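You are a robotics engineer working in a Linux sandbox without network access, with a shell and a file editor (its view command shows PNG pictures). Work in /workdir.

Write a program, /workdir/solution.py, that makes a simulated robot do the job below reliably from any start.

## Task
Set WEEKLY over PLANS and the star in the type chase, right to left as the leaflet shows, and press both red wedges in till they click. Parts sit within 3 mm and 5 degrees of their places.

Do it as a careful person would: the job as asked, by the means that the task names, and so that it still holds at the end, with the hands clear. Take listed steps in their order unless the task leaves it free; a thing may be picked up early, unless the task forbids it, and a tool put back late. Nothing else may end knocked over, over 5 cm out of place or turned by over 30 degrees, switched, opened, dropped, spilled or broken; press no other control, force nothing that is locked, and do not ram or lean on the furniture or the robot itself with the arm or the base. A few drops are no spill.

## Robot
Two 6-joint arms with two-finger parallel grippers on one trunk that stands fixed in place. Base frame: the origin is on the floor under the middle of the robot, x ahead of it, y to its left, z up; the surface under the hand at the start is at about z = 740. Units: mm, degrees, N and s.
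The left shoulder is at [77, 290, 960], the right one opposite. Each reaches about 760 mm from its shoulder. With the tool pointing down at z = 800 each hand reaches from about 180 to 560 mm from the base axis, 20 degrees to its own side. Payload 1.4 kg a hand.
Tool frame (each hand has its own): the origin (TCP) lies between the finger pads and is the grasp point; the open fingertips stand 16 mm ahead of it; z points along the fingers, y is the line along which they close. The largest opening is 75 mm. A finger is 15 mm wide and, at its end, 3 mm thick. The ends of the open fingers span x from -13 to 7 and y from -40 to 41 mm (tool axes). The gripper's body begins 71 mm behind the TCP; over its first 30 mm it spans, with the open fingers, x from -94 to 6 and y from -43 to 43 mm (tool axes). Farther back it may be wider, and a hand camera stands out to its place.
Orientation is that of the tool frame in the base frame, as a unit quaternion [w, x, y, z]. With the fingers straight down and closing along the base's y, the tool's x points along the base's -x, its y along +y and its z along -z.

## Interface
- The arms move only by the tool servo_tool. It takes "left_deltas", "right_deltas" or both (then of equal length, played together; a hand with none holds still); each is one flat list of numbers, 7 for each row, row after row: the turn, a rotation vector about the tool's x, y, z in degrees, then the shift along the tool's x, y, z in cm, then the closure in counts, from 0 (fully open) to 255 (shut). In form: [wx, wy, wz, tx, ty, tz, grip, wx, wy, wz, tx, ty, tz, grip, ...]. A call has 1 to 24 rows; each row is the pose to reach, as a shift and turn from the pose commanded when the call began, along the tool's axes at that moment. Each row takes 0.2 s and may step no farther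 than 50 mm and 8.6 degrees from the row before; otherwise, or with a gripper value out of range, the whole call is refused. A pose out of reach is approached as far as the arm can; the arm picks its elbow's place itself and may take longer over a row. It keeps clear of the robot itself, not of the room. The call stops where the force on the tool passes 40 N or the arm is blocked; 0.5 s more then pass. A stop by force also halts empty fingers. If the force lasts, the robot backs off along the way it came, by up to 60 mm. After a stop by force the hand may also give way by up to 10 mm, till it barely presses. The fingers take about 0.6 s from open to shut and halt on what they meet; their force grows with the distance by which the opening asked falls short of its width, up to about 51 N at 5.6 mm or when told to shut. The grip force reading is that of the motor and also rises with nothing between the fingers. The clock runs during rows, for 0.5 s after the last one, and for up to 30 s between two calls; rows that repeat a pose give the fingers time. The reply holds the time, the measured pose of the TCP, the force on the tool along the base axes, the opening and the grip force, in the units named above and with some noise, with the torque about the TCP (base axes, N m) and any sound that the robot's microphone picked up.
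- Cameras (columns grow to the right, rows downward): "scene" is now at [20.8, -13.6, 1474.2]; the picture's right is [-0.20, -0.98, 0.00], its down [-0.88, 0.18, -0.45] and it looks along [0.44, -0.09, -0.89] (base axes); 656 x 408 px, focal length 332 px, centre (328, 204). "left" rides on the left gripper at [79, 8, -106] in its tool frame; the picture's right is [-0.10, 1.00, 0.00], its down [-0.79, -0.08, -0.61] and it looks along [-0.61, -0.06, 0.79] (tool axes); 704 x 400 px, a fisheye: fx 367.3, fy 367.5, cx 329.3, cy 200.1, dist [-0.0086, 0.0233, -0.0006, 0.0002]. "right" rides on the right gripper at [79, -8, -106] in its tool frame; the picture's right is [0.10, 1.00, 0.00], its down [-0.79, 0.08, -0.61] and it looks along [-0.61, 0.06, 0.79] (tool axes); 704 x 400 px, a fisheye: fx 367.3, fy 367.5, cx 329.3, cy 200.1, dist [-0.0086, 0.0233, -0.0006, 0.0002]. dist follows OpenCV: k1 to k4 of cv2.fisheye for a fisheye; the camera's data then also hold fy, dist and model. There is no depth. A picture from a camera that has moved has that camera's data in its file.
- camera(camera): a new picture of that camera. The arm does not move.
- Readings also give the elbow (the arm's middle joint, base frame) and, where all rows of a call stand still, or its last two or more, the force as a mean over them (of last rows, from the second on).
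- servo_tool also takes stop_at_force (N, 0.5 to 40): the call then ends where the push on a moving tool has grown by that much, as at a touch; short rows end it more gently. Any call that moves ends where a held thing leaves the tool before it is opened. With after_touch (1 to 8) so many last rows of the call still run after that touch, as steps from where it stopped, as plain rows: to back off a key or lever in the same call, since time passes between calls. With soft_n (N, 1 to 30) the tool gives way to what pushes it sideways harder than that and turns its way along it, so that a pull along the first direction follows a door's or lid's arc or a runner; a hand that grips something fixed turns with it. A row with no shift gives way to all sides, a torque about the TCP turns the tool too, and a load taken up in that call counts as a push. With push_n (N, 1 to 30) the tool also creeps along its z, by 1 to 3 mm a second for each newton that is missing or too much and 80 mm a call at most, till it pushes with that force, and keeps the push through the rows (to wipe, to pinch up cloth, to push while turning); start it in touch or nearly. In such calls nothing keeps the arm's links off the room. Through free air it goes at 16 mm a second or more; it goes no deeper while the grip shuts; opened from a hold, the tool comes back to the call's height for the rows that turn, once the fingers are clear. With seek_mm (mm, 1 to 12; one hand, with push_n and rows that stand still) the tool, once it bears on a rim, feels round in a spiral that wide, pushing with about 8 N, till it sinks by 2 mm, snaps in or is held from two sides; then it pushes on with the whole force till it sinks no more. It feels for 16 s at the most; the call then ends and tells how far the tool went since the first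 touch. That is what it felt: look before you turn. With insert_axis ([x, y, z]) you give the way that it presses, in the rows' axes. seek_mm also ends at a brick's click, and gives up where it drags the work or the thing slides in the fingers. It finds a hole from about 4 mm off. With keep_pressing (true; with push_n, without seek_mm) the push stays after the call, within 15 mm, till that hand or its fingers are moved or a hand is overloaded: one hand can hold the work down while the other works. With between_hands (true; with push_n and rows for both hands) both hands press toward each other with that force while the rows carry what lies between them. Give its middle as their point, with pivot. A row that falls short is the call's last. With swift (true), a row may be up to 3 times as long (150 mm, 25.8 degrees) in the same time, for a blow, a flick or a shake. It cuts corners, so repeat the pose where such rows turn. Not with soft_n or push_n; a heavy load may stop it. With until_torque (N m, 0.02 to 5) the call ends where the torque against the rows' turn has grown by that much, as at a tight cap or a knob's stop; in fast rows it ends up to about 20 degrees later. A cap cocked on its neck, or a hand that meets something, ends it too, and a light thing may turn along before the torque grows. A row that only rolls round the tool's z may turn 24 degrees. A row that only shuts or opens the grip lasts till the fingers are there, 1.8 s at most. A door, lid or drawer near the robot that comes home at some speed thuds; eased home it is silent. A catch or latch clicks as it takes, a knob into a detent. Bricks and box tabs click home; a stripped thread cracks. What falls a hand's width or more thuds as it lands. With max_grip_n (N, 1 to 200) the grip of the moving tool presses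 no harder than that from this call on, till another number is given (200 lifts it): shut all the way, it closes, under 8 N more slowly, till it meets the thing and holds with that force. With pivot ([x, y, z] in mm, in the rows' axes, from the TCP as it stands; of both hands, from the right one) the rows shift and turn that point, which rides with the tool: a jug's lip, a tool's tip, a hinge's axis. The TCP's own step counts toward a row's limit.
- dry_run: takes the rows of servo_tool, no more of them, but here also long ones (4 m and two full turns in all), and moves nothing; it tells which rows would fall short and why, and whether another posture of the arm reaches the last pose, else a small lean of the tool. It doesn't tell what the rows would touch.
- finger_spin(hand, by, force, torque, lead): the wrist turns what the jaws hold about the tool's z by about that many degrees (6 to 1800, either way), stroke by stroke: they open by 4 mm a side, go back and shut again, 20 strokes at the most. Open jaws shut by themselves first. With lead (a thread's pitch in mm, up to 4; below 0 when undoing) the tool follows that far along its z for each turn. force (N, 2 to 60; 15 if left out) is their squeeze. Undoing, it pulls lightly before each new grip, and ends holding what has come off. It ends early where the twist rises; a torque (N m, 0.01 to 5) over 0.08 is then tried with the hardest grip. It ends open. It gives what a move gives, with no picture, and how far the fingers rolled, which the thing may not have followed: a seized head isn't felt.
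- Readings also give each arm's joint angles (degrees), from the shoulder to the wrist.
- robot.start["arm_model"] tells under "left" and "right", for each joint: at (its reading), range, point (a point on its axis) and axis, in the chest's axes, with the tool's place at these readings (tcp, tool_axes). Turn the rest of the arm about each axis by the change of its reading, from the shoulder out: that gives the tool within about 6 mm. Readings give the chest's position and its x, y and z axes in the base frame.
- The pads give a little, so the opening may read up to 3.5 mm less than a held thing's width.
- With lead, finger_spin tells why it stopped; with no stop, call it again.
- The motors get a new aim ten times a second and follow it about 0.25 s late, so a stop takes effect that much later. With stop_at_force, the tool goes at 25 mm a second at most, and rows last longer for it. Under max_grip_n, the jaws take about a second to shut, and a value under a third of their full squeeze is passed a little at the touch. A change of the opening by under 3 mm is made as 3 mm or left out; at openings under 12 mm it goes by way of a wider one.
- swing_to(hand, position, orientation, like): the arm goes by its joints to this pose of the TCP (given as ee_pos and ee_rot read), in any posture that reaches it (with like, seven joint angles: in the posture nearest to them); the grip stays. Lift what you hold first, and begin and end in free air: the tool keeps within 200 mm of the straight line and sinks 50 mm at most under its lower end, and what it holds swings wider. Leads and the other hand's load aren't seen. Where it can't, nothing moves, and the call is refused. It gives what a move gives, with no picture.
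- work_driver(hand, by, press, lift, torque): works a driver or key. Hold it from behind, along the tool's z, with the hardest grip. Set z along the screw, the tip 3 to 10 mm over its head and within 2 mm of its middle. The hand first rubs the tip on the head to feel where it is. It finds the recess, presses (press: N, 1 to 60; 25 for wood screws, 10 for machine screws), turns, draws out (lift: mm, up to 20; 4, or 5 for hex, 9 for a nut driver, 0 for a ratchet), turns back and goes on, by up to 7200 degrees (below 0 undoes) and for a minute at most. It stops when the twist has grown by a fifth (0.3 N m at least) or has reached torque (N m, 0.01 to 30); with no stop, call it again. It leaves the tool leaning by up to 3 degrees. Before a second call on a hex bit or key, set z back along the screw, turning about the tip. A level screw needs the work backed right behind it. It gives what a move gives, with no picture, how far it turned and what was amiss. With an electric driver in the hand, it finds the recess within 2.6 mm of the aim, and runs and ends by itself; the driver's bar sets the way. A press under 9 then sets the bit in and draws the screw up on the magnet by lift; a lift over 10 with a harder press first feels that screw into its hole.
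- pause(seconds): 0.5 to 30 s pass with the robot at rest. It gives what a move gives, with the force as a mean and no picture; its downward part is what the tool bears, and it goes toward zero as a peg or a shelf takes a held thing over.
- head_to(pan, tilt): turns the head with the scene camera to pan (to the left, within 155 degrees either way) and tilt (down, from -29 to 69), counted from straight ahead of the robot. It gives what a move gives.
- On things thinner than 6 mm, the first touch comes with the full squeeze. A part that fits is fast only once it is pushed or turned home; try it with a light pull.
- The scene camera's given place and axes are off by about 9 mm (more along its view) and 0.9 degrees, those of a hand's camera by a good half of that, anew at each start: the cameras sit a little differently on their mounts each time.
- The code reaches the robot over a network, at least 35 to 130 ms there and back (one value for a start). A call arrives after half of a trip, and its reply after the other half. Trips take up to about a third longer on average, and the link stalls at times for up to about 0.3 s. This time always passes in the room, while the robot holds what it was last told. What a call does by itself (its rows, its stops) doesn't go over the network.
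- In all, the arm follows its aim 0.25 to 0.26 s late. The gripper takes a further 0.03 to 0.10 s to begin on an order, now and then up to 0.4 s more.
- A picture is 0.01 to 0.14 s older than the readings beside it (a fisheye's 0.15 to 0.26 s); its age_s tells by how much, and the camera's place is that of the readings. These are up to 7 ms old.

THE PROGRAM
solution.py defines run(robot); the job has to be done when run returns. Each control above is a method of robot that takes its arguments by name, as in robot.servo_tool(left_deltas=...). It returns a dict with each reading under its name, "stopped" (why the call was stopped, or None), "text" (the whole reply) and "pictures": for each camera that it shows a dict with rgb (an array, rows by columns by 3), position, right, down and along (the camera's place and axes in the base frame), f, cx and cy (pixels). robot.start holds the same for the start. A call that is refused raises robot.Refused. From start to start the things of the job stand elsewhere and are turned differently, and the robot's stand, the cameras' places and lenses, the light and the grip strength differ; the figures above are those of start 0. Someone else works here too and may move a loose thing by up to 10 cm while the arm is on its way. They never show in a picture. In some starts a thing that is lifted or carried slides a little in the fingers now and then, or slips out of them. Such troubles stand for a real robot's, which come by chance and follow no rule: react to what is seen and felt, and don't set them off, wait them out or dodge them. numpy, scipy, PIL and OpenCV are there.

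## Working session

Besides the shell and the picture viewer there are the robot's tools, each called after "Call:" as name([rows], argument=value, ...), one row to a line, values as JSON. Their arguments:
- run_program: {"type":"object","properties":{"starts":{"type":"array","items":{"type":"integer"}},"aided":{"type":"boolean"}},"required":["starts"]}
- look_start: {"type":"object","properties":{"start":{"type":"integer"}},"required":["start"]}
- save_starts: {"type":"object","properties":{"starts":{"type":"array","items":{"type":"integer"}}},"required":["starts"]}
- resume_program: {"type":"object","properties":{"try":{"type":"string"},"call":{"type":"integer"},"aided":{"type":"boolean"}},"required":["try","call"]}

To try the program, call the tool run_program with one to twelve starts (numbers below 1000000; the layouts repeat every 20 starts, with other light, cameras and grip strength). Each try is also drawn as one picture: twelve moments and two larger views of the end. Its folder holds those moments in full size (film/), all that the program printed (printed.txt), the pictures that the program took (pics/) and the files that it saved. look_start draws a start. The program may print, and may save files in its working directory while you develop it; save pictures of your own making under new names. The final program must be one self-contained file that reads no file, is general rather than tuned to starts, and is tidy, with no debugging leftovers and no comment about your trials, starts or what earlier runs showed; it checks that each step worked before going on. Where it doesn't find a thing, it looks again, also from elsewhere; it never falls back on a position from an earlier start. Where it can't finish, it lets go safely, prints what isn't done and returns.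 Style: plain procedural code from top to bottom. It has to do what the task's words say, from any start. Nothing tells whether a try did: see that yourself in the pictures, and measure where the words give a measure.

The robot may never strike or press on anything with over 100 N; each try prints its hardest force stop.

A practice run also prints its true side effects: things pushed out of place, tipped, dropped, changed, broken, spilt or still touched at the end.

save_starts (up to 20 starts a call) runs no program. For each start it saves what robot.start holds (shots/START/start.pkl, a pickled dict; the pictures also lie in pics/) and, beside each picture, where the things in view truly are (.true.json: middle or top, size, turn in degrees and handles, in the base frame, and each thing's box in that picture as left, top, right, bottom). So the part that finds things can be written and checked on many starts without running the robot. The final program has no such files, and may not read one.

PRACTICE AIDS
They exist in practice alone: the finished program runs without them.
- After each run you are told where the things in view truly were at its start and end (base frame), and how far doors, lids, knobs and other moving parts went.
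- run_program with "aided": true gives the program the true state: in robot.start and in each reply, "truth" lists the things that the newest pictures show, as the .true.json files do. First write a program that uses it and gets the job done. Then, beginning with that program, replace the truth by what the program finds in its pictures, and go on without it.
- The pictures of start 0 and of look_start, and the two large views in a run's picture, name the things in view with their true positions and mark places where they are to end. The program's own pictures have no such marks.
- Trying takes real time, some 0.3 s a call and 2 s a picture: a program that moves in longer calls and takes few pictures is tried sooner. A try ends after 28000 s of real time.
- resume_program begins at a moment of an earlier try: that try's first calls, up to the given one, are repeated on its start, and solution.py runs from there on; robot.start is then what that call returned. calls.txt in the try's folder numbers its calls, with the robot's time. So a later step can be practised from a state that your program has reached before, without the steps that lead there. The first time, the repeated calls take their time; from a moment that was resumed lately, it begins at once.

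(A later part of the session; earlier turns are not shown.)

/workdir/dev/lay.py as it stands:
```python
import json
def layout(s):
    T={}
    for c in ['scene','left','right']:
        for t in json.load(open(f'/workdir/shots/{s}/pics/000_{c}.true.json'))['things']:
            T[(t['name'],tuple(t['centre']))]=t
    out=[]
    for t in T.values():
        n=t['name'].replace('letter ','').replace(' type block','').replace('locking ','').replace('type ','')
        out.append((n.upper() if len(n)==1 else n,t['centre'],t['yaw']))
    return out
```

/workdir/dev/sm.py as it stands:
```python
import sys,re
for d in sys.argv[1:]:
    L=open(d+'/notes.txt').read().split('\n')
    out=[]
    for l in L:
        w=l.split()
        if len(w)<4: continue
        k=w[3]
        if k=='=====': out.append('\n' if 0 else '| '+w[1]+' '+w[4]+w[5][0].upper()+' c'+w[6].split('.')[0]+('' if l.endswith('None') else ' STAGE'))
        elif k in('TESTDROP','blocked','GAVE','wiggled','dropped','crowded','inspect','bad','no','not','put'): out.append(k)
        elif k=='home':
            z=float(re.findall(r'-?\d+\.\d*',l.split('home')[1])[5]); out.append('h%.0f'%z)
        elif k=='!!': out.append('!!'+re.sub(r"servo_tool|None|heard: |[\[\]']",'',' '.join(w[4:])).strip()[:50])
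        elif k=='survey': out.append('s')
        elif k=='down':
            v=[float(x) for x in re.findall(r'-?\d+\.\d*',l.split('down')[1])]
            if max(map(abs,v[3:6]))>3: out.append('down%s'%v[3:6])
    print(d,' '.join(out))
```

```bash
cd /workdir; cat src/p4.py src/p5.py
```

```text
# ---------------------------------------------------------------- the map of the table

def tints(view, rgb):
    """How much warmer and redder than the table the pixels are."""
    return np.subtract(colour_ratios(rgb), np.reshape(colour_ratios(S.arms[view.hand].table), (2, 1, 1)))


def map_table(view):
    """Adds the view's votes to the map: bare table, bare tray or the leaflet's paper."""
    hidden = hidden_by(view, set_parts())
    outline = project(view, place(S.chase, CORNERS * [94, 57, 12] - [0, 0, 10]))
    cv2.fillConvexPoly(hidden, cv2.convexHull(outline.astype(np.int32)), 1)
    soft = SimpleNamespace(lens=view.lens, camera=view.camera, hidden=hidden,
                           rgb=cv2.GaussianBlur(view.rgb, (0, 0), 1.3))
    rgb, seen = flatten(soft, shift(MAP_X.mean(), 0, TABLE + 1), np.ptp(MAP_X) / 2, MAP_Y[-1], 1 / CELL)
    x, y, z = view.camera[:3, 3]
    near = np.ones((3, 3))
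    seen = cv2.erode(np.uint8(seen & (np.hypot(MAP_X - x, MAP_Y[:, None] - y) < 1.7 * (z - TABLE))), near) > 0
    (warm, red), light = tints(view, rgb), np.log(rgb.mean(2) + 6)
    even = seen & (cv2.morphologyEx(light, cv2.MORPH_GRADIENT, near) < .14)
    table = even & (abs(warm) < .09) & (abs(red) < .06)
    if table.sum() > 150:
        light, grey = light - np.median(light[table]), abs(red - .3 * warm) < .09
        S.votes += np.dstack([table & (light > -.45), even & grey & (warm < -.2) & (abs(light + 1) < .5),
                              seen & grey & (warm < -.13) & (light > -.25)])
        find_leaflet()


def mapped(kind):
    return (S.votes.argmax(2) == kind) & S.votes.any(2)


def find_leaflet():
    """Where the leaflet's foot is in each row of the map, and how far the hands may go there."""
    paper = mapped(2) & (MAP_X > S.chase[0, 3] + 50) & (abs(MAP_Y - S.chase[1, 3]) < 330)[:, None]
    paper = cv2.morphologyEx(np.uint8(paper), cv2.MORPH_OPEN, np.ones((7, 2))) > 0
    bare = cv2.morphologyEx(np.uint8(mapped(0)), cv2.MORPH_OPEN, np.ones((3, 3))) > 0
    foot = np.where(paper.any(1), MAP_X[paper.argmax(1)] - CELL, 1e3)
    unseen = np.where(abs(MAP_Y - S.chase[1, 3]) < 280, S.chase[0, 3] + 120, 700)
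    back = np.where(paper.any(1), foot, np.maximum(unseen, (bare * MAP_X).max(1)))
    S.paper, S.back = (minimum_filter1d(median_filter(edge, 7), 9) for edge in (foot, back))


def on_leaflet(point):
    return point[0] > np.interp(point[1], MAP_Y, S.paper)


def floors(point):
    """The heights at which a thing may rest at this point, the likeliest first."""
    x, y, _ = abs(place(inv(S.chase), point))
    top = TABLE + CHASE_HEIGHT
    if x < CHASE_HALF[0] and y < CHASE_HALF[1]:
        return [top - CHANNEL_DEPTH, top] if abs(y - CHANNEL_MIDDLE) < 9 else [top]
    weight = np.outer(np.exp(-((MAP_Y - point[1]) / 17) ** 2), np.exp(-((MAP_X - point[0]) / 17) ** 2))
    return [TRAY, TABLE] if weight[mapped(1)].sum() > weight[mapped(0)].sum() else [TABLE, TRAY]


def free_spots():
    """Level places with room for a part and the fingers, those in the middle first."""
    spots = []
    for kind, z in (0, TABLE), (1, TRAY):
        bare = cv2.morphologyEx(np.uint8(mapped(kind)), cv2.MORPH_CLOSE, np.ones((2, 2)))
        rows, columns = np.nonzero(cv2.distanceTransform(bare, cv2.DIST_L2, 3) * CELL > (30, 24)[kind])
        spots.append(np.c_[MAP_X[columns], MAP_Y[rows], np.full(len(rows), z)])
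    spots = np.vstack(spots).astype(float)
    off_chase = norm(np.maximum(abs(place(inv(S.chase), spots)[:, :2]) - CHASE_HALF, 0), axis=1)
    spots = spots[(off_chase > 34) & (spots[:, 0] > 230) & (spots[:, 0] < np.interp(spots[:, 1], MAP_Y, S.back) - 50)]
    for part in S.parts:
        spots = spots[norm(spots[:, :2] - part.pose[:2, 3], axis=1) > 50]
    spots, chosen = spots[norm((spots[:, :2] - [380, 0]) * [.7, 1], axis=1).argsort()], []
    while len(spots) and len(chosen) < 36:
        chosen.append(spots[0])
        spots = spots[norm(spots - spots[0], axis=1) > 28 + abs(spots[0, 1]) / 6]
    return chosen


# ---------------------------------------------------------------- finding the parts

STAMPS = {name: -drawn(loops, np.eye(4), 15, 1.25)[5:-5, 19 - int(WIDTH[name] * .62):20 + int(WIDTH[name] * .62)]
          for name, loops in OUTLINES.items()}
SIDES_UP = [turn(0, 0), turn(0, 90), turn(0, -90), turn(1, 90), turn(1, -90), turn(0, 180)]
TURNS = [turn(2, yaw) @ side for side in SIDES_UP for yaw in (0, 90, 180, 270)]  # all the ways a box can rest


def well_seen(view, points, margin=19):
    """Whether a part at each of the points would be seen whole, and steeply enough to be read."""
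    pixels, sight = project(view, points), view.camera[:3, 3] - points
    column, row = np.clip(np.round(pixels), 0, np.array(view.hidden.shape[::-1]) - 1).astype(int).T
    distance = norm(sight, axis=-1)
    return ((view.room[row, column] * distance / view.lens['f'] > margin) & (sight[..., 2] > .65 * distance)
            & (distance < 400))


def blobs(view):
    """The places where something has the size and colour of a loose part, and whether it is red."""
    scale, eye = .7, view.camera[:3, 3]
    frame, reach = shift(eye[0], eye[1], TABLE + 17), round(.15 * (eye[2] - TABLE)) * 10
    rgb, seen = flatten(SimpleNamespace(**{**vars(view), 'hidden': hidden_by(view, set_parts())}), frame, reach,
                        reach, scale)
    warm, red = tints(view, cv2.GaussianBlur(rgb, (0, 0), .7))
    disc, found = cv2.getStructuringElement(cv2.MORPH_ELLIPSE, (7, 7)), []
    for is_red, mask, least in (True, red > .6, 6.8), (False, warm > .3, 8), (False, warm > .13, 8):
        mask = cv2.morphologyEx(np.uint8(mask & seen & (is_red | (red < .6))), cv2.MORPH_CLOSE, disc)
        depth = cv2.GaussianBlur(cv2.distanceTransform(mask, cv2.DIST_L2, 3) / scale, (0, 0), 1.5)
        peaks = (depth == cv2.dilate(depth, np.ones((15, 15)))) & (depth > least) & (depth < 21)
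        core = np.argwhere(depth > least - 1)
        for peak in sorted(np.argwhere(peaks), key=lambda peak: -depth[tuple(peak)]):
            near = core[norm(core - peak, axis=1) < 19 * scale]
            row, column = np.average(near, 0, depth[tuple(near.T)] - least + 1)
            point = place(frame, [column / scale - reach, row / scale - reach, 0])
            if all(norm(point - other) > 15 for other, _ in found):
                found.append((point, is_red))
    return found


def read_face(view, centre):
    """Matches the letters' faces with the picture around a point: (match, name, pose of the face), best first."""
    frame = shift(*centre)
    rgb, _ = flatten(view, frame, 40, 40, 1.25)
    patch = np.log(np.maximum(rgb[..., 0] - .6 * rgb[..., 2], 0) + 8)
    found = []
    for yaw in range(0, 360, 10):
        turned = cv2.warpAffine(patch, cv2.getRotationMatrix2D((50, 50), yaw, 1), (101, 101))[18:-18, 18:-18]
        for name, stamp in STAMPS.items():
            match = cv2.matchTemplate(turned, stamp, cv2.TM_CCOEFF_NORMED)
            _, best, _, at = cv2.minMaxLoc(match)
            found.append((best, name, yaw, (np.array(at) - (np.array(match.shape[::-1]) - 1) / 2) / 1.25))
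    found.sort(key=lambda f: -f[0])
    chosen = []
    for best, name, yaw, at in found[:40]:
        m = frame @ turn(2, yaw) @ shift(*at, 0)
        if best > found[0][0] - .13 and all(name != other or m[:2, 0] @ o[:2, 0] < .85 for _, other, o in chosen):
            chosen.append((best, name, m))
    return chosen[:5]


def reach_down(name, m):
    """How far a part that is turned as in m reaches below its middle."""
    return abs(m[2, :3]) @ half_size(name)


def rest_on(view, name, m, floor):
    """The part's pose, moved along the line of sight till the part rests on the floor."""
    sight = view.camera[:3, 3] - m[:3, 3]
    return shift(*sight * (floor + reach_down(name, m) - m[2, 3]) / sight[2]) @ m


def fit_part(view, name, guess, sigma=(.5, .5, 10, 5, 5, 1.5), reaches=(5, 3, 2, 2), covers=(), axes=np.eye(4)):
    """Fits a part; sigma goes by the given axes: three turns, then three shifts."""
    frame = shift(*guess[:3, 3] - axes[:3, 3]) @ axes
    turned, model = inv(frame) @ guess, part_model(name, guess[2, :3])

    def turned_model(_, eye):
        rows = model(view, place(inv(turned), eye))
        return np.c_[place(turned, rows[:, :3]), place(turned, rows[:, 3:6]), rows[:, 6:]]

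    found = fit([view], frame, turned_model, sigma, reaches, covers)
    found.name, found.pose, found.score = name, found.pose @ turned, found.share
    found.sure, found.distance = False, norm(view.camera[:3, 3] - guess[:3, 3])
    return found


def best(fits):
    return max(fits, key=lambda found: found.score, default=None)


def read_letter(view, point):
    """The upright letter at this point, if there is one."""
    fits, levels = [], floors(point)
    for match, name, face in read_face(view, [point[0], point[1], levels[0] + 23]):
        for floor in levels if match > .6 else []:
            sight = view.camera[:3, 3] - face[:3, 3]
            guess = shift(*sight * (floor - levels[0]) / sight[2]) @ face @ shift(0, 0, -half_size(name)[2])
            fits.append(fit_part(view, name, guess, reaches=(4, 3, 2, 2)))
            fits[-1].score += match - .05 * (floor != levels[0])
    found = best(fits)
    if found and found.score > 1.1 and found.share > .36:
        found.sure = True
        return found


def rough_box(view, name, point, steps=(0,)):
    """The rough pose of a wedge or a blank block at this point, or so many mm beside it."""
    reach = 8 if norm(view.camera[:3, 3] - point) < 260 else 5
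    guesses = [rest_on(view, name, shift(*point + [x, y, 0]) @ turn(2, yaw), floors(point)[0])
               for x in steps for y in steps for yaw in range(0, 180 if name == WEDGE else 90, 30)]
    return best(fit_part(view, name, guess, (.5, .5, 20, 8, 8, 1), (reach, 5, 3, 2, 2)) for guess in guesses)


def take_stock(view):
    """Brings the map and the list of loose parts up to date with a view."""
    map_table(view)
    for point, red in blobs(view):
        if on_leaflet(point) or not well_seen(view, point, 13):
            continue
        part = rough_box(view, WEDGE, point) if red else read_letter(view, point) or rough_box(view, BLANK, point)
        if not well_seen(view, part.pose[:3, 3], 15) or part.name == BLANK and part.share < .36:
            continue
        twins = [old for old in S.parts if apart(old.pose, part.pose) < 16]
        if not any(outranks(old, part) for old in twins):
            S.parts = [old for old in S.parts if not any(old is twin for twin in twins)] + [part]
    S.parts = [part for part in S.parts if not on_leaflet(part.pose[:3, 3])]


def outranks(old, new):
    """Whether an earlier sighting at the same place is the better one."""
    if (old.name == WEDGE) != (new.name == WEDGE):
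        return old.name == WEDGE and new.name == BLANK
    if old.sure != new.sure:
        return old.sure and old.distance < 1.3 * new.distance
    if old.name != new.name:
        return old.score - old.distance / 1500 > new.score - new.distance / 1500
    return old.distance < .8 * new.distance


def forget(part):
    S.parts = [other for other in S.parts if other is not part]


def survey(done, centre=(400, 0), radius=1e3):
    """Looks over the table around a point, from as few places as will do, until done() holds."""
    cells = np.array([(x, y, TABLE + 20.) for x in range(180, 660, 24) for y in range(-552, 553, 24)])
    cells = cells[norm(cells[:, :2] - centre, axis=1) < radius]
    cells = cells[norm(cells[:, :2] - centre, axis=1).argsort()]
    options = []
    for hand, arm in S.arms.items():
        for x, y in itertools.product(range(220, 640, 80), range(-80, 520, 80)):
            target = np.array([x, y * SIDE[hand], TABLE + 20.])
            for roll, distance in ((0, 330), (90, 270), (-90, 270)) if norm(target[:2] - centre) < radius + 60 else ():
                goal = viewpoint(hand, target, distance, roll, 12 * (roll == 0), 22)
                if goal is not None:
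                    view = SimpleNamespace(**{**vars(arm.open_view), 'camera': goal @ arm.mount})
                    options.append((hand, goal, well_seen(view, cells, 24)))
    worth = np.linspace(1, .4, len(cells))
    while options and not done():
        worth[cells[:, 0] > np.interp(cells[:, 1], MAP_Y, S.paper) - 10] = 0
        gains = [worth[covered].sum() * (.5 if S.arms[hand].parked else 1) for hand, _, covered in options]
        if max(gains) < .8:
            break
        hand, goal, _ = options.pop(int(np.argmax(gains)))
        if strain(hand, goal) < 10:
            S.arms[hand].grip = 0
            go(hand, goal)
            view = look(hand)
            take_stock(view)
            worth[well_seen(view, cells)] = 0
            note('survey', hand, goal[:3, 3], max(gains), ' '.join(p.name for p in S.parts))


def ink_match(view, name, m):
    """How well the dark places on a lying block agree with where its letter would be in this pose."""
    half, eye = half_size(name), place(inv(m), view.camera[:3, 3])
    grid = np.array(list(itertools.product(np.linspace(-.7, .7, 7), repeat=2)))

    def red(points):
        return cv2.remap(view.rgb, project(view, place(m, points))[None].astype(np.float32), None, 1)[0, :, 0]

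    def side(normal):
        return (normal * .85 + grid @ np.eye(3)[normal == 0]) * half

    sides = [normal for normal in np.vstack([np.eye(3), -np.eye(3)]) if normal[2] < 1 and normal @ unit(eye) > .3]
    bright = np.median(red(side(m[2, :3].round())))
    match = -sum(np.clip(2.5 - 10 * red(side(normal)) / bright, 0, 1).mean() for normal in sides)
    ink = np.argwhere(drawn(OUTLINES[name], np.eye(4), 15, 1) > .95) - 15
    ink = np.c_[ink[:, ::-1], np.full(len(ink), half[2] - .5)]
    if unit(eye)[2] < .2:  # then only what stands out beyond the wood shows
        wood = cv2.convexHull(project(view, place(m, solid(name))).astype(np.float32))
        ink = ink[[cv2.pointPolygonTest(wood, pixel.tolist(), True) < -1 for pixel in project(view, place(m, ink))]]
    if len(ink):
        match += (np.clip(2.6 - 7 * red(ink) / bright, 0, 1).mean() - .35) * min(1, len(ink) / 12)
    return match


def inspect(part, name):
    """Works out from close by, and from several sides, how a wedge or a block with no face in sight lies."""
    point, poses, scores, sightings = part.pose[:3, 3], [], 0, []
    forget(part)
    for roll in 0, 100, -100:
        goals = {hand: viewpoint(hand, point, 190, roll, -12, 23) for hand in SIDE}
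        hands = [hand for hand in SIDE if goals[hand] is not None]
        if not hands:
            continue
        hand = min(hands, key=lambda h: strain(h, goals[h]) + 2 * S.arms[h].parked - SIDE[h] * point[1] / 100)
        S.arms[hand].grip = 0
        go(hand, goals[hand])
        view = look(hand)
        if not poses:
            near = [p for p, red in blobs(view) if red == (name == WEDGE) and norm((p - point)[:2]) < 22]
            if not near or name != WEDGE and read_letter(view, near[0]):
                take_stock(view)
                return
            box = rough_box(view, WEDGE if name == WEDGE else BLANK, near[0], (-7, 0, 7))
            point, tops = box.pose[:3, 3], TURNS[4 * (name != WEDGE):]
            poses = [rest_on(view, name, level(box.pose, point[2]) @ m, floor) for floor in floors(point) for m in tops]
            scores = np.array([-.04 * (i >= len(tops)) - .03 * (m[2, 2] < -.5) for i, m in enumerate(poses)])
            fits = [fit_part(view, name, m, (.5, .5, 8, 3, 3, 1.5)) for m in poses]
            poses = [found.pose for found in fits]
        else:
            likeliest = poses[scores.argmax()]
            moved = best(fit_part(view, name, shift(x, y, 0) @ likeliest, (.5, .5, 3, 3, 3, 2))
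                         for x, y in itertools.product((-7, -3, 0, 3, 7), repeat=2)).pose[:3, 3] - likeliest[:3, 3]
            fits = [fit_part(view, name, shift(*moved) @ m, (.5, .5, 3, 2, 2, 1.5), (4, 3, 2, 2)) for m in poses]
        inks = [0 if name == WEDGE else .6 * ink_match(view, name, found.pose) for found in fits]
        scores = scores + [found.share for found in fits] + inks
        sightings.append(fits)
        upright = np.array([m[2, 2] > .5 for m in poses])
        note('inspect', name, hand, [(float(round(scores[i], 2)), poses[i][2, :3].round().astype(int).tolist(), int(np.degrees(np.arctan2(*poses[i][1::-1, 2]))), round(float(inks[i]), 2)) for i in np.argsort(-scores)[:4]])
        if name == WEDGE and scores[upright].max() > max(.6, scores[~upright].max() + .12):
            break
    if sightings:
        found = best(fits[scores.argmax()] for fits in sightings)
        found.sure = True
        S.parts.append(found)


# ---------------------------------------------------------------- planning a move

FINGERTIP = np.array([(x, 0, 16 - back) for back in range(20) for x in (6, -8.5 - .85 * back)])
# Points on the hand: tool x, y, z, and by which share of the opening they move along y.
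HAND_POINTS = np.array([(x, side * y, 16 - back, side / 2) for back in (0, 8, 17, 29, 44) for side in (-1, 1)
                        for x in np.linspace(-8.5 - .85 * back, 6, 3 + back // 9) for y in (0, 3 + .17 * back)]
                       + [(x, y, -71, 0) for x in range(-94, 7, 20) for y in range(-43, 44, 17)]
                       + [(x, y, -88, 0) for x in (64, 84, 104) for y in (-22, 0, 22)])
ABOVE = 38  # from this height a grip or a setting is aimed
DETOUR = 7  # what it costs to put a part down on the way


def obstacles(skip=None):
    """The chase and all the parts but one, as boxes: their inverse poses and half sizes."""
    parts = [(part.name, part.pose) for part in S.parts if part is not skip] + set_parts()
    poses = [m for _, m in parts] + [raised(S.chase, -CHASE_HEIGHT / 2)]
    return inv(poses), np.array([half_size(name) for name, _ in parts] + [(*CHASE_HALF, CHASE_HEIGHT / 2)])


def crowding(m, opening, boxes):
    """How near the hand at pose m comes to the boxes: 0 is clear of them, infinite is in one."""
    points = HAND_POINTS[:, :3] + np.outer(HAND_POINTS[:, 3], [0, opening, 0])
    poses, halves = boxes[0] @ m, boxes[1]
    near = norm(poses[:, :3, 3], axis=1) < 125 + halves[:, 0]
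    local = points @ poses[near, :3, :3].transpose(0, 2, 1) + poses[near, None, :3, 3]
    room = (abs(local) - halves[near, None]).max(2).min(initial=9)
    return np.inf if room < -1.5 else max(0, 4 - room) ** 2 / 3


def opening_for(m, size, boxes):
    """The cost of taking a thing of that size at pose m, and how wide to open for it."""
    return min((crowding(m, size + spare, boxes) + cost, size + spare) for spare, cost in ((13, 0), (8, 1)))


def handling(hand, m, size, boxes):
    """What it costs to grip or let go at pose m; the more where this hand has already failed like that."""
    cost = strain(hand, m) + 4 * sum(hand == other and apart(m, at) < 25 and np.trace(m[:3, :3].T @ at[:3, :3]) > 2.93
                                     for other, at in S.failures)
    return cost if cost == np.inf else cost + strain(hand, raised(m, ABOVE)) + opening_for(m, size, boxes)[0]


def upright(m):
    return m[2, 2] > .7


def size_between(name, grip):
    return abs(grip[:3, 1]) @ half_size(name) * 2


def level_grips(name, m):
    """The grips from above on a part that rests as in m: (cost, the tool's pose in the part's frame).

    Where a grip is fit for setting the part, the fingers do not stand out toward the letter before it.
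    """
    grips = []
    for side in (side for side in TURNS if upright(m @ inv(side))):
        half, ahead = abs(side[:3, :3]) @ half_size(name), round(side[0, 0]) * upright(side)
        for lean, (depth, cost) in itertools.product(range(-30, 31, 6), ((8.5 if name == WEDGE else 10, 0), (6, 4))):
            grip = DOWN @ turn(1, lean)
            tip = place(grip, FINGERTIP)
            z = half[2] - depth - tip[:, 2].min()
            xs = tip[tip[:, 2] + z < half[2] - 1.5 * (name != WEDGE), 0]
            x = -(xs.min() + xs.max()) / 2
            if ahead:
                x = ahead * min(ahead * x, half[0] - 2.5 - (ahead * xs).max())
            grips.append((cost + abs(lean) / 12, inv(side) @ shift(x, 0, z) @ grip))
    return grips


def tipping_grips(m):
    """The slanting grips by which a part that rests as in m can be turned toward face up."""
    grips = [(abs(abs(lean) - 40) / 4, inv(side) @ DOWN @ turn(1, lean) @ shift(1, 0, -14.5))
             for side in TURNS if upright(m @ inv(side)) for lean in (-45, -40, -35, -30, 30, 35, 40, 45)]
    return [(cost, grip) for cost, grip in grips if abs(grip[2, 1]) < .1 and (m[2, 2] < -.7 or grip[2, 2] < -.3)]


def ways_to_set(name, target, boxes):
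    """The cheapest ways to hold a part while it is set at the target: (cost, hand, grip)."""
    ways = [(cost + handling(hand, target @ grip, 24, boxes) + crowding(target @ grip, 24, boxes), hand, grip)
            for cost, grip in level_grips(name, np.eye(4)) if abs(grip[1, 1]) > .9 for hand in SIDE]
    return sorted((way for way in ways if way[0] < 30), key=lambda way: way[0])[:40]


def direct_move(name, m, ways, boxes):
    """The cheapest move that takes a part from pose m right into its place."""
    move = SimpleNamespace(cost=np.inf)
    for cost, hand, grip in ways if upright(m) else []:
        for held in [m, m @ turn(2, 180)] if name in ('N', WEDGE) else [m]:
            total = cost + handling(hand, held @ grip, 24, boxes) if cost < move.cost else np.inf
            if total < move.cost:
                move = SimpleNamespace(cost=total, hand=hand, grip=grip, pose=held, rest=None)
    return move


def still_to_do(name, m, ways, boxes):
    """What it will cost to get a part into its place once it rests at pose m."""
    if upright(m):
        return min(direct_move(name, m, ways[:14], boxes).cost, 2 * DETOUR + norm(m[:2, 3] - [380, 0]) / 40)
    tipping = [handling(hand, m @ grip, size_between(name, grip), boxes)
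               for cost, grip in tipping_grips(m) if cost == 0 for hand in SIDE]
    return min(tipping) + 3 * DETOUR * (1 if m[2, 2] > -.7 else 2)


def letting_go(name, rest, hand, grip, boxes):
    """The cost of bringing a part to its resting pose, and the pose in which it is let go for that.

    Where the hand cannot lean so far, the part is let go on an edge, from which it settles by itself.
    """
    m = rest @ grip
    lean, options = np.degrees(np.arccos(np.clip(-m[2, 2], -1, 1))), [(np.inf, rest)]
    for tilt in [0] if lean < 36 else [lean - limit for limit in (45, 40, 35, 30) if 0 <= lean - limit < 26]:
        held = shift(*rest[:3, 3]) @ pose([*unit(np.cross(m[:3, 2], [0, 0, -1])) * tilt, 0, 0, 0])
        held = held @ shift(*-rest[:3, 3]) @ rest
        held = raised(held, rest[2, 3] - reach_down(name, rest) - place(held, solid(name))[:, 2].min()) if tilt else rest
        cost = handling(hand, held @ grip, size_between(name, grip), boxes)
        options.append((cost + (tilt / (7 if name == WEDGE else 10)) ** 2, held))
    return min(options, key=lambda option: option[0])


def staged_move(part, ways, boxes, limit):
    """The cheapest move that puts a part down where, and so turned that, it is easier to go on with."""
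    name, m = part.name, part.pose
    grips = level_grips(name, m) + ([] if upright(m) else tipping_grips(m))
    picks = [(cost + handling(hand, m @ grip, size_between(name, grip), boxes), hand, grip)
             for cost, grip in grips for hand in SIDE]
    picks = sorted((pick for pick in picks if pick[0] < 40), key=lambda pick: pick[0])
    sides = [side for side in SIDES_UP if side[2, :3] @ m[2, :3] > .7 or -.1 < side[2, 2] - m[2, 2] - .6 < .9]
    rests = [shift(x, y, z + reach_down(name, side)) @ turn(2, yaw) @ side
             for x, y, z in free_spots() for side in sides for yaw in range(0, 360, 30)]
    move = SimpleNamespace(cost=limit)
    for onward, rest in sorted(((DETOUR + still_to_do(name, rest, ways, boxes) + apart(rest, m) / 400, rest)
                                for rest in rests), key=lambda option: option[0]):
        fitting = [pick for pick in picks if (rest @ pick[2])[2, 2] < -.35 and abs((rest @ pick[2])[2, 1]) < .1]
        for cost, hand, grip in fitting[:24]:
            if onward + cost < move.cost:
                last, held = letting_go(name, rest, hand, grip, boxes)
                if onward + cost + last < move.cost:
                    move = SimpleNamespace(cost=onward + cost + last, hand=hand, grip=grip, pose=m, rest=rest,
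                                           let_go=held)
    return move


def plan(parts, target):
    """The best next move toward having one of the parts, which are all alike, at the target; or None."""
    moves = []
    for staged in False, True:
        for part in parts:
            boxes, limit = obstacles(part), min([move.cost for move in moves], default=np.inf)
            ways = ways_to_set(part.name, target, boxes)
            if ways and not staged:
                moves.append(direct_move(part.name, part.pose, ways, boxes))
            elif ways and limit > ways[0][0] + DETOUR + 1:
                moves.append(staged_move(part, ways, boxes, limit))
            else:
                continue
            moves[-1].part = part
    return min((move for move in moves if hasattr(move, 'hand')), key=lambda move: move.cost, default=None)
```

```bash
cd /workdir; cat src/p6.py src/dbg.py src/x8.py src/x6.py src/mk.sh
```

```text
# ---------------------------------------------------------------- taking a part and putting it down

def holding(hand, name, grip):
    return -3.5 < S.arms[hand].width - size_between(name, grip) < 2


def relax(hand):
    """Takes the push off the hand."""
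    glide(hand, [tool(hand)])


def withdraw(hand):
    here = tool(hand)
    glide(hand, [raised(here, 16), raised(here, max(ABOVE, CLEAR - here[2, 3]))], 8, hold=3)


def let_go(hand, opening):
    relax(hand)
    open_to(hand, opening, 3)
    withdraw(hand)


def sight_again(view, part, expected):
    """The part as this view shows it, if it is still about where it was expected."""
    if part.name != WEDGE and upright(expected):
        found = read_letter(view, expected[:3, 3])
        if found and found.name == 'N' and found.pose[:2, 0] @ expected[:2, 0] < 0:
            found.pose = found.pose @ turn(2, 180)
    else:
        found = best(fit_part(view, part.name, shift(x, y, 0) @ expected)
                     for x, y in itertools.product((0, -3, 3, -6, 6), repeat=2))
    if found and found.name == part.name and found.share > .28:
        found = fit_part(view, part.name, found.pose, (1, 1, 5, 4, 4, 2.5), (3, 2, 2))
        change = twist(inv(expected) @ found.pose)
        note('sight', found.share, change, truth_of(part.name, found.pose))
        if norm(change[:3]) < 12 and norm(change[3:]) < 12:
            return found.pose


def pick(move):
    """Takes the part as planned and lifts it; where it is not as it was seen, looks for it anew."""
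    hand, part, grip, arm = move.hand, move.part, move.grip, S.arms[move.hand]
    size = size_between(part.name, grip)
    arm.grip = grip_count(size + 24)
    go(hand, raised(move.pose @ grip, ABOVE))
    view = look(hand)
    m = sight_again(view, part, move.pose)
    take_stock(view)
    S.trail = move.pose[:2, 3]
    S.parts = [other for other in S.parts if apart(other.pose, move.pose if m is None else m) > 14]
    if m is None:
        note('not there')
        return False
    cost, opening = opening_for(m @ grip, size, obstacles())
    if cost > move.cost + 8 or strain(hand, m @ grip) == np.inf:
        part.pose = m
        S.parts.append(part)
        note('crowded', cost)
        return False
    arm.grip = grip_count(opening)
    glide(hand, [raised(m @ grip, 17)])
    settle(hand, raised(m @ grip, 17), (1.5, 2, (opening - size) / 8, 3))
    if glide(hand, [m @ grip], 6):
        settle(hand, m @ grip, (1.2, 1.5, 1.3, 1.5), 3)
    miss = twist(inv(m @ grip) @ tool(hand))
    note('down', miss)
    if arm.lost or norm(miss[3:]) > 4.5:
        let_go(hand, opening)
        return False
    open_to(hand, 0, 3)
    miss = twist(inv(m @ grip) @ tool(hand))
    move.grip = grip @ shift(miss[3], 0, miss[5]) @ turn(1, miss[1])
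    note('grip', arm.width, miss)
    if not holding(hand, part.name, grip):
        let_go(hand, max(opening, arm.width + 8))
        return False
    arm.stopped_at = None
    return True


def carry(hand, name, grip, goal):
    """Takes the held part to the goal; returns whether it is still held as it was."""
    arm = S.arms[hand]
    go(hand, goal @ grip)
    if holding(hand, name, grip):
        return True
    S.trail = (tool(hand) if arm.stopped_at is None else arm.stopped_at)[:2, 3]
    note('dropped', arm.width, S.trail, truth_of(name, tool(hand)))
    if arm.width > 5:
        put_down_anywhere(hand, name)
    return False


def grip_seen(view, name, grip):
    """The grip on an upright part as the view shows it; the part may have slid in the fingers."""
    held = view.tool @ inv(grip)
    if name == WEDGE:  # all that shows of it is where the red ends
        red = np.clip(colour_ratios(cv2.GaussianBlur(view.rgb, (0, 0), .7))[1], .3, .9)
        red = SimpleNamespace(**{**vars(view), 'light': np.dstack([red] * 3)})
        fits = [fit([red], shift(*view.tool[:3, 0] * x) @ held, lambda _, eye: silhouette(solid(WEDGE), eye, BRIGHT),
                    (.2, .5, .2, 2, .5, .2), (5, 3, 2, 2)) for x in (0, -3, 3, -6, 6, -9, 9)]
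    else:
        fits = [fit_part(view, name, held, (.3, 1.5, .3, .8, .3, .8), (3, 2, 2), axes=view.tool)]
        fits += [fit_part(view, name, view.tool @ pose([0, pitch, 0, x, 0, z]) @ inv(grip), (.3, 4, .3, 2, .3, 2),
                          (4, 3, 2, 2), axes=view.tool)
                 for pitch, x, z in itertools.product((-10, 0, 10), (-3, 0, 3), (-2, 2, 6))]
    slides = [twist(inv(held) @ f.pose) for f in fits]  # a part does not slide upward, and seldom turns
    found = fits[np.argmax([f.share - .07 * max(0, v[5]) - .015 * abs(v[1]) - .01 * abs(v[3])
                            for f, v in zip(fits, slides)])]
    note('inhand', fits[0].share, twist(inv(held) @ fits[0].pose), found.share, twist(inv(held) @ found.pose), truth_of(name, held))
    return inv(found.pose) @ view.tool if found.share > .25 else grip


def expect(name, m):
    """Notes a part that should now lie about there, unless a view has already shown what it is."""
    near = [part for part in S.parts if apart(part.pose, m) < 22]
    if all(part.name == BLANK for part in near):
        S.parts = [part for part in S.parts if apart(part.pose, m) >= 22]
        S.parts.append(SimpleNamespace(name=name, pose=near[0].pose if near else m, sure=False, score=0, distance=1e3))
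    S.trail = m[:2, 3]


def lay_down(hand, name, goal, rest, opening):
    """Lowers the tool to the goal and lets go, unless something is in the way there."""
    glide(hand, [raised(goal, 8)])
    glide(hand, [raised(goal, -3.5)], 4)
    note('put', twist(inv(goal) @ tool(hand)))
    if tool(hand)[2, 3] > goal[2, 3] + 11:
        expect(BLANK, rest)
        return False
    let_go(hand, opening)
    take_stock(look(hand))
    expect(name, rest)
    return True


def put_down_anywhere(hand, name):
    """Puts down what the hand holds, however it is held, at a free spot."""
    for _ in range(3):
        rise(hand)
        here, boxes = tool(hand), obstacles()
        options = [(shift(x, y, z + 26) @ turn(2, yaw) @ shift(*-here[:3, 3]) @ here, shift(x, y, z + 12))
                   for x, y, z in free_spots() for yaw in range(0, 360, 30)]
        costs = [handling(hand, goal, 26, boxes) + apart(goal, here) / 200 for goal, _ in options]
        if min(costs, default=np.inf) < np.inf:
            goal, rest = options[int(np.argmin(costs))]
            go(hand, raised(goal, ABOVE + 12))
            if lay_down(hand, name, goal, rest, min(75, S.arms[hand].width + 18)):
                return
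    raise RuntimeError('there is no room to put a part down')


def put_down(move):
    hand, name = move.hand, move.part.name
    if carry(hand, name, move.grip, raised(move.let_go, ABOVE + 12)):
        if not lay_down(hand, name, move.let_go @ move.grip, move.rest, size_between(name, move.grip) + 14):
            put_down_anywhere(hand, name)


# ---------------------------------------------------------------- setting a part

def follow_chase(view, held=()):
    """Brings the chase's pose up to date with a view from close by."""
    fits = [fit_chase(view, S.chase @ shift(x, y, 0), (.3, .3, 1.5, 4, 4, 1.5), (6, 4, 3, 2), held)
            for x, y in ((0, 0), (-4, -3), (-4, 3), (4, -3), (4, 3))]
    found = max(fits, key=lambda f: f.points)
    note('chase', found.support, found.points, twist(inv(S.chase) @ found.pose))
    if found.support < .46 or found.points < 45:
        return False
    S.chase = found.pose
    view.extra = getattr(view, 'extra', []) + [('chase', S.chase)]
    return True


def view_chase(hand, name=None, grip=None, roll=0, middle=(0, 0, 0)):
    """A wide view of the chase, past what the hand holds; the chase is looked for if it is not where it was."""
    for attempt in range(3):
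        goal = viewpoint(hand, place(S.chase, middle), 240, roll, 12 - 12 * attempt)
        if goal is not None:
            go(hand, goal)
            view = look(hand)
            if name:
                view.hidden = hidden_by(view, [(name, view.tool @ inv(grip))])
            if follow_chase(view):
                return view
            found = search_chase(view, S.chase[:2, 3], 130)
            if found:
                S.chase = found.pose
                return view
        spot_chase()
    raise RuntimeError('the chase was lost from sight')


def place_in_line(name, line, index):
    """Where the part is to go in the chase's frame: against the letter before it; a wedge in the middle of its gap."""
    m = slot(name, line, index)
    behind = min(0, S.set[line, index - 1][1][0, 3] - slot(LINES[line][index - 1], line, index - 1)[0, 3]) if index else 0
    return shift(behind / 2 if name == WEDGE else behind, 0, 0) @ m


def lower_in(hand, name, grip, target, side):
    """Dips one edge of the held part into the channel, lays it against the wall and rights it, pushing down.

    Returns the last stage (pose, force) if the part is then down on the channel's floor.
    """
    half = half_size(name)

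    def stage(across, height, tilt, against=0, down=0, yaw=0, gap=-.5 if name == WEDGE else 7):
        edge = target @ shift(-gap, side * (half[1] + across), CHANNEL_DEPTH - half[2] + height) @ turn(2, yaw)
        return (edge @ turn(0, -side * tilt) @ shift(0, -side * half[1], half[2]) @ grip,
                target[:3, :3] @ [0, side * against, -down])

    def offset():
        return (inv(target) @ tool(hand) @ inv(grip))[:3, 3]

    above, beside = (stage(-4, height, 9, gap=7)[0] for height in (19, 5))  # well clear of the letter before it
    over, dipped, seated = stage(-4, 4, 9), stage(-4, -3, 9, 0, 3.5), stage(0, -10, 0, 0, 5)
    glide(hand, [above])
    settle(hand, above, (2, 2.5, 2.5, 2.5), 2)
    if not glide(hand, [beside], 5) or tool(hand)[2, 3] > beside[2, 3] + 5:
        note('blocked', twist(inv(beside) @ tool(hand)))
        return None
    if name == WEDGE:
        glide(hand, [over[0]], 3)
    settle(hand, over[0], (.7, 1.8, 1.5, 2.5), 3)
    note('over', twist(inv(over[0]) @ tool(hand)))
    if not bear(hand, [over, dipped], foot_of(grip), 4) or offset()[2] > 16:
        return None
    on_rim = offset()[2]
    note('dip', twist(inv(target) @ tool(hand) @ inv(grip)), S.reply[hand + '_ft_force'])
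    laying = [dipped, stage(0, -3.5, 9, 6.5, 2.2), stage(0, -5, 5, 6, 3), stage(0, -10, 1, 3, 5)]
    rocking = [seated] + [stage(0, -10, 0, against, 6, yaw)
                          for against, yaw in ((1, 2.5), (1, -2.5), (-2, -2.5), (-2, 2.5))]
    for stages, depth in (laying, 2.5), (rocking, 4.5):
        moved = bear(hand, stages + [seated], foot_of(grip))
        note('home' if stages is laying else 'wiggled', twist(inv(target) @ tool(hand) @ inv(grip)), on_rim - offset()[2], S.reply[hand + '_ft_force'])
        if not moved or abs(offset()[1]) > 5:
            return None
        if offset()[2] < max(depth, on_rim - 6.5):
            return seated


def foot_of(grip):
    """The point, in the tool's axes, at which a held part bears on the channel."""
    return place(inv(grip), [0, 0, -6])


def press_home(hand, grip, last):
    """Presses the held wedge down, harder and harder, till it clicks, and lets go of it without pulling."""
    locked, down = S.locked, -S.chase[:3, 2]
    for _ in range(3):
        for force in 12, 17, 22, 27, 32, 36:
            stage = last[0], down * force
            moved, last = bear(hand, [last, stage], foot_of(grip)), stage
            note('press', force, twist(inv(last[0]) @ tool(hand)), S.reply[hand + '_ft_force'])
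            if S.locked > locked or not moved:
                break
        if S.locked <= locked:
            return False
        stage = last[0], down * 5
        _, last = bear(hand, [last, stage], foot_of(grip)), stage
        open_to(hand, 40, 3)
        note('opened', twist(inv(last[0]) @ tool(hand)), S.reply[hand + '_ft_force'])
        if S.locked > locked:
            withdraw(hand)
            return True
        open_to(hand, 0, 3)
    return False


def set_in(move, line, index):
    """Sets the held part in its place; returns whether it was let go there."""
    hand, name, grip, side = move.hand, move.part.name, move.grip, None
    for attempt in range(4):
        if attempt:
            view = view_chase(hand, name, grip)
            if index and not confirm(view, line, index - 1, name, grip):
                break
        if not carry(hand, name, grip, raised(S.chase @ shift(-4, 0, 0) @ place_in_line(name, line, index), ABOVE)):
            return False
        view = look(hand)
        grip = grip_seen(view, name, grip)
        view.extra = [(name, view.tool @ inv(grip))]
        if not follow_chase(view, [(name, view.tool @ inv(grip))]) and not attempt:
            continue
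        target = S.chase @ place_in_line(name, line, index)
        if strain(hand, target @ grip) + crowding(target @ grip, 24, obstacles()) == np.inf:
            note('bad grip', twist(grip))
            break
        side = min((line, -line), key=lambda s: strain(hand, target @ turn(0, -s * 9) @ grip) + 3 * (s == side))
        last = lower_in(hand, name, grip, target, side)
        S.trail = target[:2, 3]
        if last and name != WEDGE:
            home = S.chase @ slot(name, line, index) @ grip
            bear(hand, [last] + [(home, S.chase[:3, :3] @ [push, 0, -1.5]) for push in (3, 6)], foot_of(grip))
            note('slide', twist(inv(home @ inv(grip)) @ tool(hand) @ inv(grip)), S.reply[hand + '_ft_force'])
            let_go(hand, 40)
            return True
        if last and press_home(hand, grip, last):
            return True
        relax(hand)
        withdraw(hand)
    S.failures.append((hand, S.chase @ slot(name, line, index) @ move.grip))
    put_down_anywhere(hand, name)
    return False


def seen_in_place(view, name, line, index):
    """The part's pose in the chase's frame, if the view shows it down in its channel and near its place."""
    home = slot(name, line, index)
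    others = [(other, S.chase @ m) for key, (other, m) in S.set.items() if key != (line, index)]
    covers = [(other, m) for other, m in others
              if norm(m[:3, 3] - view.camera[:3, 3]) < norm((S.chase @ home)[:3, 3] - view.camera[:3, 3])]
    seated = best(fit_part(view, name, S.chase @ shift(x, 0, 0) @ home, (1, 1, 1, 3, .5, .6), (4, 3, 2, 2), covers,
                           S.chase) for x in (2, 0, -2, -5))
    free = best(fit_part(view, name, shift(0, 0, z) @ seated.pose, (5, 5, 5, 3, 3, 3), (5, 3, 2, 2), covers, S.chase)
                for z in (0, 4, 9))
    note('RESULT', name, seated.share, twist(inv(S.chase @ home) @ seated.pose), free.share, twist(inv(S.chase @ home) @ free.pose), truth_in_chase(name, home))
    view.extra = getattr(view, 'extra', []) + [(name, seated.pose)]
    off, m = twist(inv(S.chase @ home) @ free.pose), inv(S.chase) @ seated.pose
    askew = name != WEDGE and free.share > seated.share + .15 and (norm(off[:3]) > 8 or norm(off[4:]) > 5)
    if seated.share > .28 and not askew and m[0, 3] > home[0, 3] - (4 if name == WEDGE else 2.8 if index == 5 else 7):
        return m


def confirm(view, line, index, *held):
    """Checks a part that has been set, if need be in a second view; one that is amiss counts as loose again."""
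    name = S.set[line, index][0]
    m = seen_in_place(view, name, line, index)
    if m is None:
        view = view_chase(view.hand, *held, roll=45, middle=slot(name, line, index)[:3, 3] * .8)
        m = seen_in_place(view, name, line, index)
    if m is None:
        del S.set[line, index]
        S.trail = (S.chase @ slot(name, line, index))[:2, 3]
        take_stock(view)
    else:
        S.set[line, index] = name, m
    return m is not None


# ---------------------------------------------------------------- the job

PLACES = ([(name, line, index) for line, letters in LINES.items() for index, name in enumerate(letters)]
          + [(WEDGE, line, len(letters)) for line, letters in LINES.items()])


def loose(name):
    return [part for part in S.parts if part.name == name]


def all_found():
    names = [name for name, _, _ in PLACES]
    return all(len(loose(name)) >= names.count(name) for name in names)


def find(name):
    """The loose parts of that name whose poses are known; they are looked for where there are none."""
    centre = (400, 0) if S.trail is None else S.trail
    for radius in (0, 1e3) if S.trail is None else (0, 70, 160, 1e3):
        if radius:
            survey(lambda: loose(name), centre, radius)
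        blanks = loose(BLANK) if name != WEDGE and (radius > 70 or S.trail is None) else []
        blanks = sorted(blanks, key=lambda part: norm(part.pose[:2, 3] - centre) * (S.trail is not None) - part.score)
        for part in loose(name) + [part for part in blanks if norm(part.pose[:2, 3] - centre) < (radius or 1e3)]:
            if not any(other.sure for other in loose(name)) and any(part is other for other in S.parts):
                inspect(part, name)
        sure = [part for part in loose(name) if part.sure]
        if sure:
            return sure
    return []


def advance(name, line, index):
    """Makes one move toward having a part in its place."""
    parts = find(name) or find(name)
    if not parts:
        raise RuntimeError(f'the {name} is not to be found')
    move = plan(parts, S.chase @ slot(name, line, index))
    if move is None:
        note('no move', name, len(parts))
        S.trail = parts[0].pose[:2, 3]
        S.parts = [other for other in S.parts if all(apart(other.pose, part.pose) > 60 for part in parts)]
        return
    note('=====', name, move.hand, move.cost, twist(move.pose), 'lean', np.degrees(np.arccos(-(move.pose @ move.grip)[2, 2])), None if move.rest is None else twist(move.let_go))
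    if not pick(move):
        S.failures.append((move.hand, move.pose @ move.grip))
    elif move.rest is not None:
        put_down(move)
    elif set_in(move, line, index):
        S.set[line, index] = name, slot(name, line, index)
        if name != WEDGE:
            view = look(move.hand)
            confirm(view if follow_chase(view) else view_chase(move.hand), line, index)


def open_places():
    return [(name, line, index) for name, line, index in PLACES if (line, index) not in S.set]


def hand_at_work():
    return min(SIDE, key=lambda hand: S.arms[hand].parked)


def set_all():
    """Fills the places in their order; before a line is locked, its letters are checked once more."""
    moves, last = [], None
    while open_places():
        name, line, index = current = open_places()[0]
        if current != last:
            snap(name.replace('*', 'star') + str(line * 10 + line * index))
            S.trail, S.failures, last = None, [], current
            if name == WEDGE:
                view = view_chase(hand_at_work())
                for i in range(index):
                    confirm(view, line, i)
                continue
        moves.append(current)
        if moves.count(current) > 18:
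            raise RuntimeError(f'the {name} of {LINES[line]} could not be set')
        advance(name, line, index)


def clear_hands():
    """Puts down whatever a hand still holds and takes both hands away."""
    for hand, arm in S.arms.items():
        try:
            if arm.grip == grip_count(0) and arm.width > 5:
                put_down_anywhere(hand, BLANK)
            park(hand)
        except (RuntimeError, S.robot.Refused) as error:
            print(f'The {hand} hand could not be cleared: {error}.')


def run(robot):
    try:
        start_up(robot)
        survey(all_found)
        set_all()
        view = view_chase(hand_at_work())
        for _, line, index in PLACES:
            confirm(view, line, index)
    except Exception as error:
        note('GAVE UP', traceback.format_exc())
        print(f'Stopped: {error}.')
    clear_hands()
    for name, line, _ in open_places():
        print(f'Not done: the {name} of {LINES[line]} is not seen in its place.')
    if S.locked < len(LINES):
        print(f'Not done: {S.locked} of the {len(LINES)} wedges are locked.')
    elif not open_places():
        print('Both lines are set and locked.')
import pickle, traceback
np.set_printoptions(precision=1, suppress=True, linewidth=200)
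NOTES, PICS, SNAPS = [], [], True
def note(*a):
    NOTES.append('%6.1f #%d p%d ' % (S.reply['time_s'], Logged.calls, len(PICS)) + ' '.join('%.2f' % x if isinstance(x, (float, np.floating)) else str(x) for x in a))
class Logged:
    calls = 0
    def __init__(self, robot): self.r, self.start, self.Refused = robot, robot.start, robot.Refused
    def __getattr__(self, name):
        def f(**kw):
            r = getattr(self.r, name)(**kw); Logged.calls += 1
            odd = [l for l in r['text'].split('\n') if not l.startswith(('left_', 'right_', 'time_s', 'chest', 'head', 'left joints', 'right joints', 'truth'))]
            if name != 'camera' and hasattr(S, 'reply') and (r['stopped'] or odd): note('!!', name, r['stopped'], str(odd)[:200])
            if 'truth' in r and r['truth']: S.truth = r['truth']
            return r
        return f
_make_view = make_view
def pack(v):
    return dict(lens={k: x for k, x in v.lens.items() if k != 'rgb'}, jpg=cv2.imencode('.png', v.lens['rgb'])[1], camera=v.camera,
        **{k: getattr(v, k) for k in ('hand', 'q', 'tool', 'width', 'extra') if hasattr(v, k)})
def make_view(picture, camera):
    if len(PICS) > 2: PICS[-3] = pack(PICS[-3])
    v = _make_view(picture, camera); PICS.append(v); return v
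def dump():
    open('notes.txt', 'w').write('\n'.join(NOTES) + '\n')
    for a in S.arms.values(): a.open_view = SimpleNamespace(**{k: x for k, x in vars(getattr(a, 'open_view', a)).items() if k not in ('rgb', 'light')})
    pickle.dump(dict(views=[v if isinstance(v, dict) else pack(v) for v in PICS], arms={h: vars(a) for h, a in S.arms.items()}), open('views.pkl', 'wb'))

def tname(t):
    n = t['name'].replace('letter ', '').replace(' type block', '').replace('locking ', '')
    return '*' if n == 'star' else n.upper() if len(n) == 1 else n
def tpose(t): return shift(*t['centre']) @ turn(2, t['yaw'])
def truth_of(name, m):
    T = [t for t in getattr(S, 'truth', []) if tname(t) == name]
    if not T: return ''
    t = min(T, key=lambda t: norm(m[:3, 3] - t['centre']))
    return 'T[%s tilt %s]' % (twist(inv(m) @ tpose(t))[2:], t['tilt'])
def truth_in_chase(name, home):
    C = [t for t in getattr(S, 'truth', []) if tname(t) == 'type chase']
    return truth_of(name, raised(tpose(C[0]), 10) @ home) if C else ''
_run = run
def run(robot):
    try: _run(Logged(robot))
    finally: dump()

def snap(tag):
    st = {k: v for k, v in vars(S).items() if k not in ('robot', 'reply', 'arms')}
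    st['arms'] = {}
    if not SNAPS: return
    for h, a in S.arms.items():
        b = SimpleNamespace(**vars(a))
        if hasattr(a, 'open_view'):
            o = a.open_view
            b.open_view = SimpleNamespace(lens={k: x for k, x in o.lens.items() if k != 'rgb'}, hidden=o.hidden, room=o.room.astype(np.float16), camera=o.camera, hand=h)
        st['arms'][h] = b
    import gzip
    pickle.dump(st, gzip.open('snap_%s_%d.pkl.gz' % (tag, Logged.calls), 'wb', 1))
def unsnap(robot, path):
    import gzip
    vars(S).update(pickle.load(gzip.open(path)))
    S.robot = robot
    Logged.calls = int(path.split('_')[-1].split('.')[0])
    take_readings(robot.start)
def resume(pattern):
    import glob
    global start_up, all_found
    def start_up(robot):
        unsnap(robot, glob.glob('/workdir/runs/' + pattern + '*')[0]); vars(S).setdefault('failures', []); vars(S).setdefault('locked', sum(n == WEDGE for n, _ in S.set.values()))
    all_found = lambda: True
# practice only: lets a carried part go now and then, to exercise the recovery
RNG = np.random.default_rng(); DROP = SimpleNamespace(armed=False, left=4)
_carry = carry
def carry(hand, name, grip, goal):
    DROP.armed = DROP.left > 0 and RNG.random() < .25
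    try: return _carry(hand, name, grip, goal)
    finally: DROP.armed = False
_get = Logged.__getattr__
def get(self, name):
    f = _get(self, name)
    def g(**kw):
        key = [k for k in kw if k.endswith('_deltas')]
        if name == 'servo_tool' and DROP.armed and (len(kw[key[0]]) >= 7 * 8 or RNG.random() < .2):
            rows = np.reshape(kw[key[0]], (-1, 7)).copy(); n = len(rows)
            k = int(RNG.integers(min(1, n - 1), max(2, n - 1))) if n > 2 else n - 1
            rows = rows[:k + 2]; rows[k:, 6] = 120
            DROP.armed, DROP.left = False, DROP.left - 1
            f(**{key[0]: rows.ravel().tolist()})
            r = dict(f(**{key[0]: [0, 0, 0, 0, 0, 0, 255] * 2})); r['stopped'] = 'slip'
            note('TESTDROP', r[key[0][:-7] + '_ee_pos'])
            return r
        return f(**kw)
    return g
Logged.__getattr__ = get

resume('015_start28/snap_wedge16_')
cd /workdir/src; cat p[0-9].py dbg.py $1 > ../solution.py; python3 -m pyflakes ../solution.py 2>/dev/null | head; python3 -c "import ast;ast.parse(open('../solution.py').read())"
```

```bash
cd /workdir; cat dev/t4.py; cat dev/t10.py | head -30; cat dev/s.sh; ls shots | tr '\n' ' '; ls runs/021_start43 runs/021_start43/film | tr '\n' ' '
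```

```text
from vw import *
from lay import layout
load('019_start41'); S.failures=[]
for arm in S.arms.values(): arm.error=np.r_[.15,.9,0,0,0,0,0,-.95,0,0,0,0]
for h,arm in S.arms.items(): arm.base_inverse=inv(base_error(h,arm.error))
for s in map(int,sys.argv[1].split(',')):
    L=layout(s); c=[x for x in L if x[0]=='chase'][0]; S.chase=shift(c[1][0],c[1][1],760)@turn(2,c[2]); S.set={}
    S.parts=[SimpleNamespace(name='*' if n=='star' else n,pose=shift(*p)@turn(2,y),sure=True) for n,p,y in L if n in WIDTH or n=='star']
    S.votes[:]=0; S.votes[abs(MAP_Y)<140,:,0]=1; S.back=np.where(abs(MAP_Y-S.chase[1,3])<220,S.chase[0,3]+125,740)
    out=[]; t=time.time(); tm=0
    for name,line,index in [(n,l,i) for l in LINES for i,n in enumerate(LINES[l])]+[(WEDGE,l,6) for l in LINES]:
        o=name[0]
        for k in range(4):
            t1=time.time(); mv=plan(loose(name),S.chase@slot(name,line,index)); tm=max(tm,time.time()-t1)
            if mv is None: o+=':none' if loose(name) else ':?'; break
            o+=':%s%.0f'%(mv.hand[0],mv.cost)
            if mv.rest is None: forget(mv.part); break
            mv.part.pose=mv.rest
        S.set[line,index]=name,slot(name,line,index); out.append(o)
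    print(s,' '.join(out),'| %.0fs max %.1f'%(time.time()-t,tm))
from vw import *
import vw,gzip,re
def restore(run,snapname):
    V=load(run); arms=S.arms; st=pickle.load(gzip.open(sorted(glob.glob(f'/workdir/runs/{run}/snap_{snapname}*'))[0])); vars(S).update(st); S.arms=arms
    return V
if __name__=='__main__':
  ims=[]
  for run,sn,ids in (('019_start42','star',(70,73,76)),):
    V=restore(run,sn)
    for i in ids:
        v=V[i]; held=v.extra[:1]; S.chase=dict(V[i+1].extra)['chase']
        F=[fit([v],S.chase@shift(x,y,0),chase_model,(.3,.3,1.5,4,4,1.5),(6,4,3,2),set_parts()+held) for x,y in ((0,0),(-4,-3),(-4,3),(4,-3),(4,3))]
        for f in F: print(i,'%.2f %.0f'%(f.share,f.points),twist(inv(S.chase)@f.pose),f.spread)
        v.hidden=hidden_by(v,set_parts()+held)
        ims.append(over(v,[('chase',max(F,key=lambda f:f.points).pose)],s=2,crop=(240,20,520,300),tag=i))
  sheet(ims,3)
python3 /workdir/dev/sm.py "$@" | sed 's/runs.0.._//; s/ h-\?[0-3] / /g; s/inspect/i/g; s/ c[0-4] / /g; s/STAGE put/SP/g; s/!!snap/K/g; s/| #[0-9]* /|/g; s/TESTDROP/DROP/g; s/ dropped//g'
0 1 10 11 12 13 14 15 16 17 18 19 2 3 4 5 6 7 8 9 runs/021_start43: calls.txt film film.png notes.txt pics printed.txt snap_A-12_333.pkl.gz snap_E11_112.pkl.gz snap_E12_134.pkl.gz snap_K13_169.pkl.gz snap_L-11_297.pkl.gz snap_L14_218.pkl.gz snap_N-13_366.pkl.gz snap_P-10_280.pkl.gz snap_S-14_581.pkl.gz snap_W10_94.pkl.gz snap_Y15_241.pkl.gz snap_star-15_603.pkl.gz snap_wedge16_624.pkl.gz solution.py views.pkl  runs/021_start43/film: 00_0s.png 01_43s.png 02_104s.png 03_158s.png 04_262s.png 05_368s.png 06_574s.png 07_794s.png 08_979s.png 09_1157s.png 10_1431s.png 11_1606s.png 
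```

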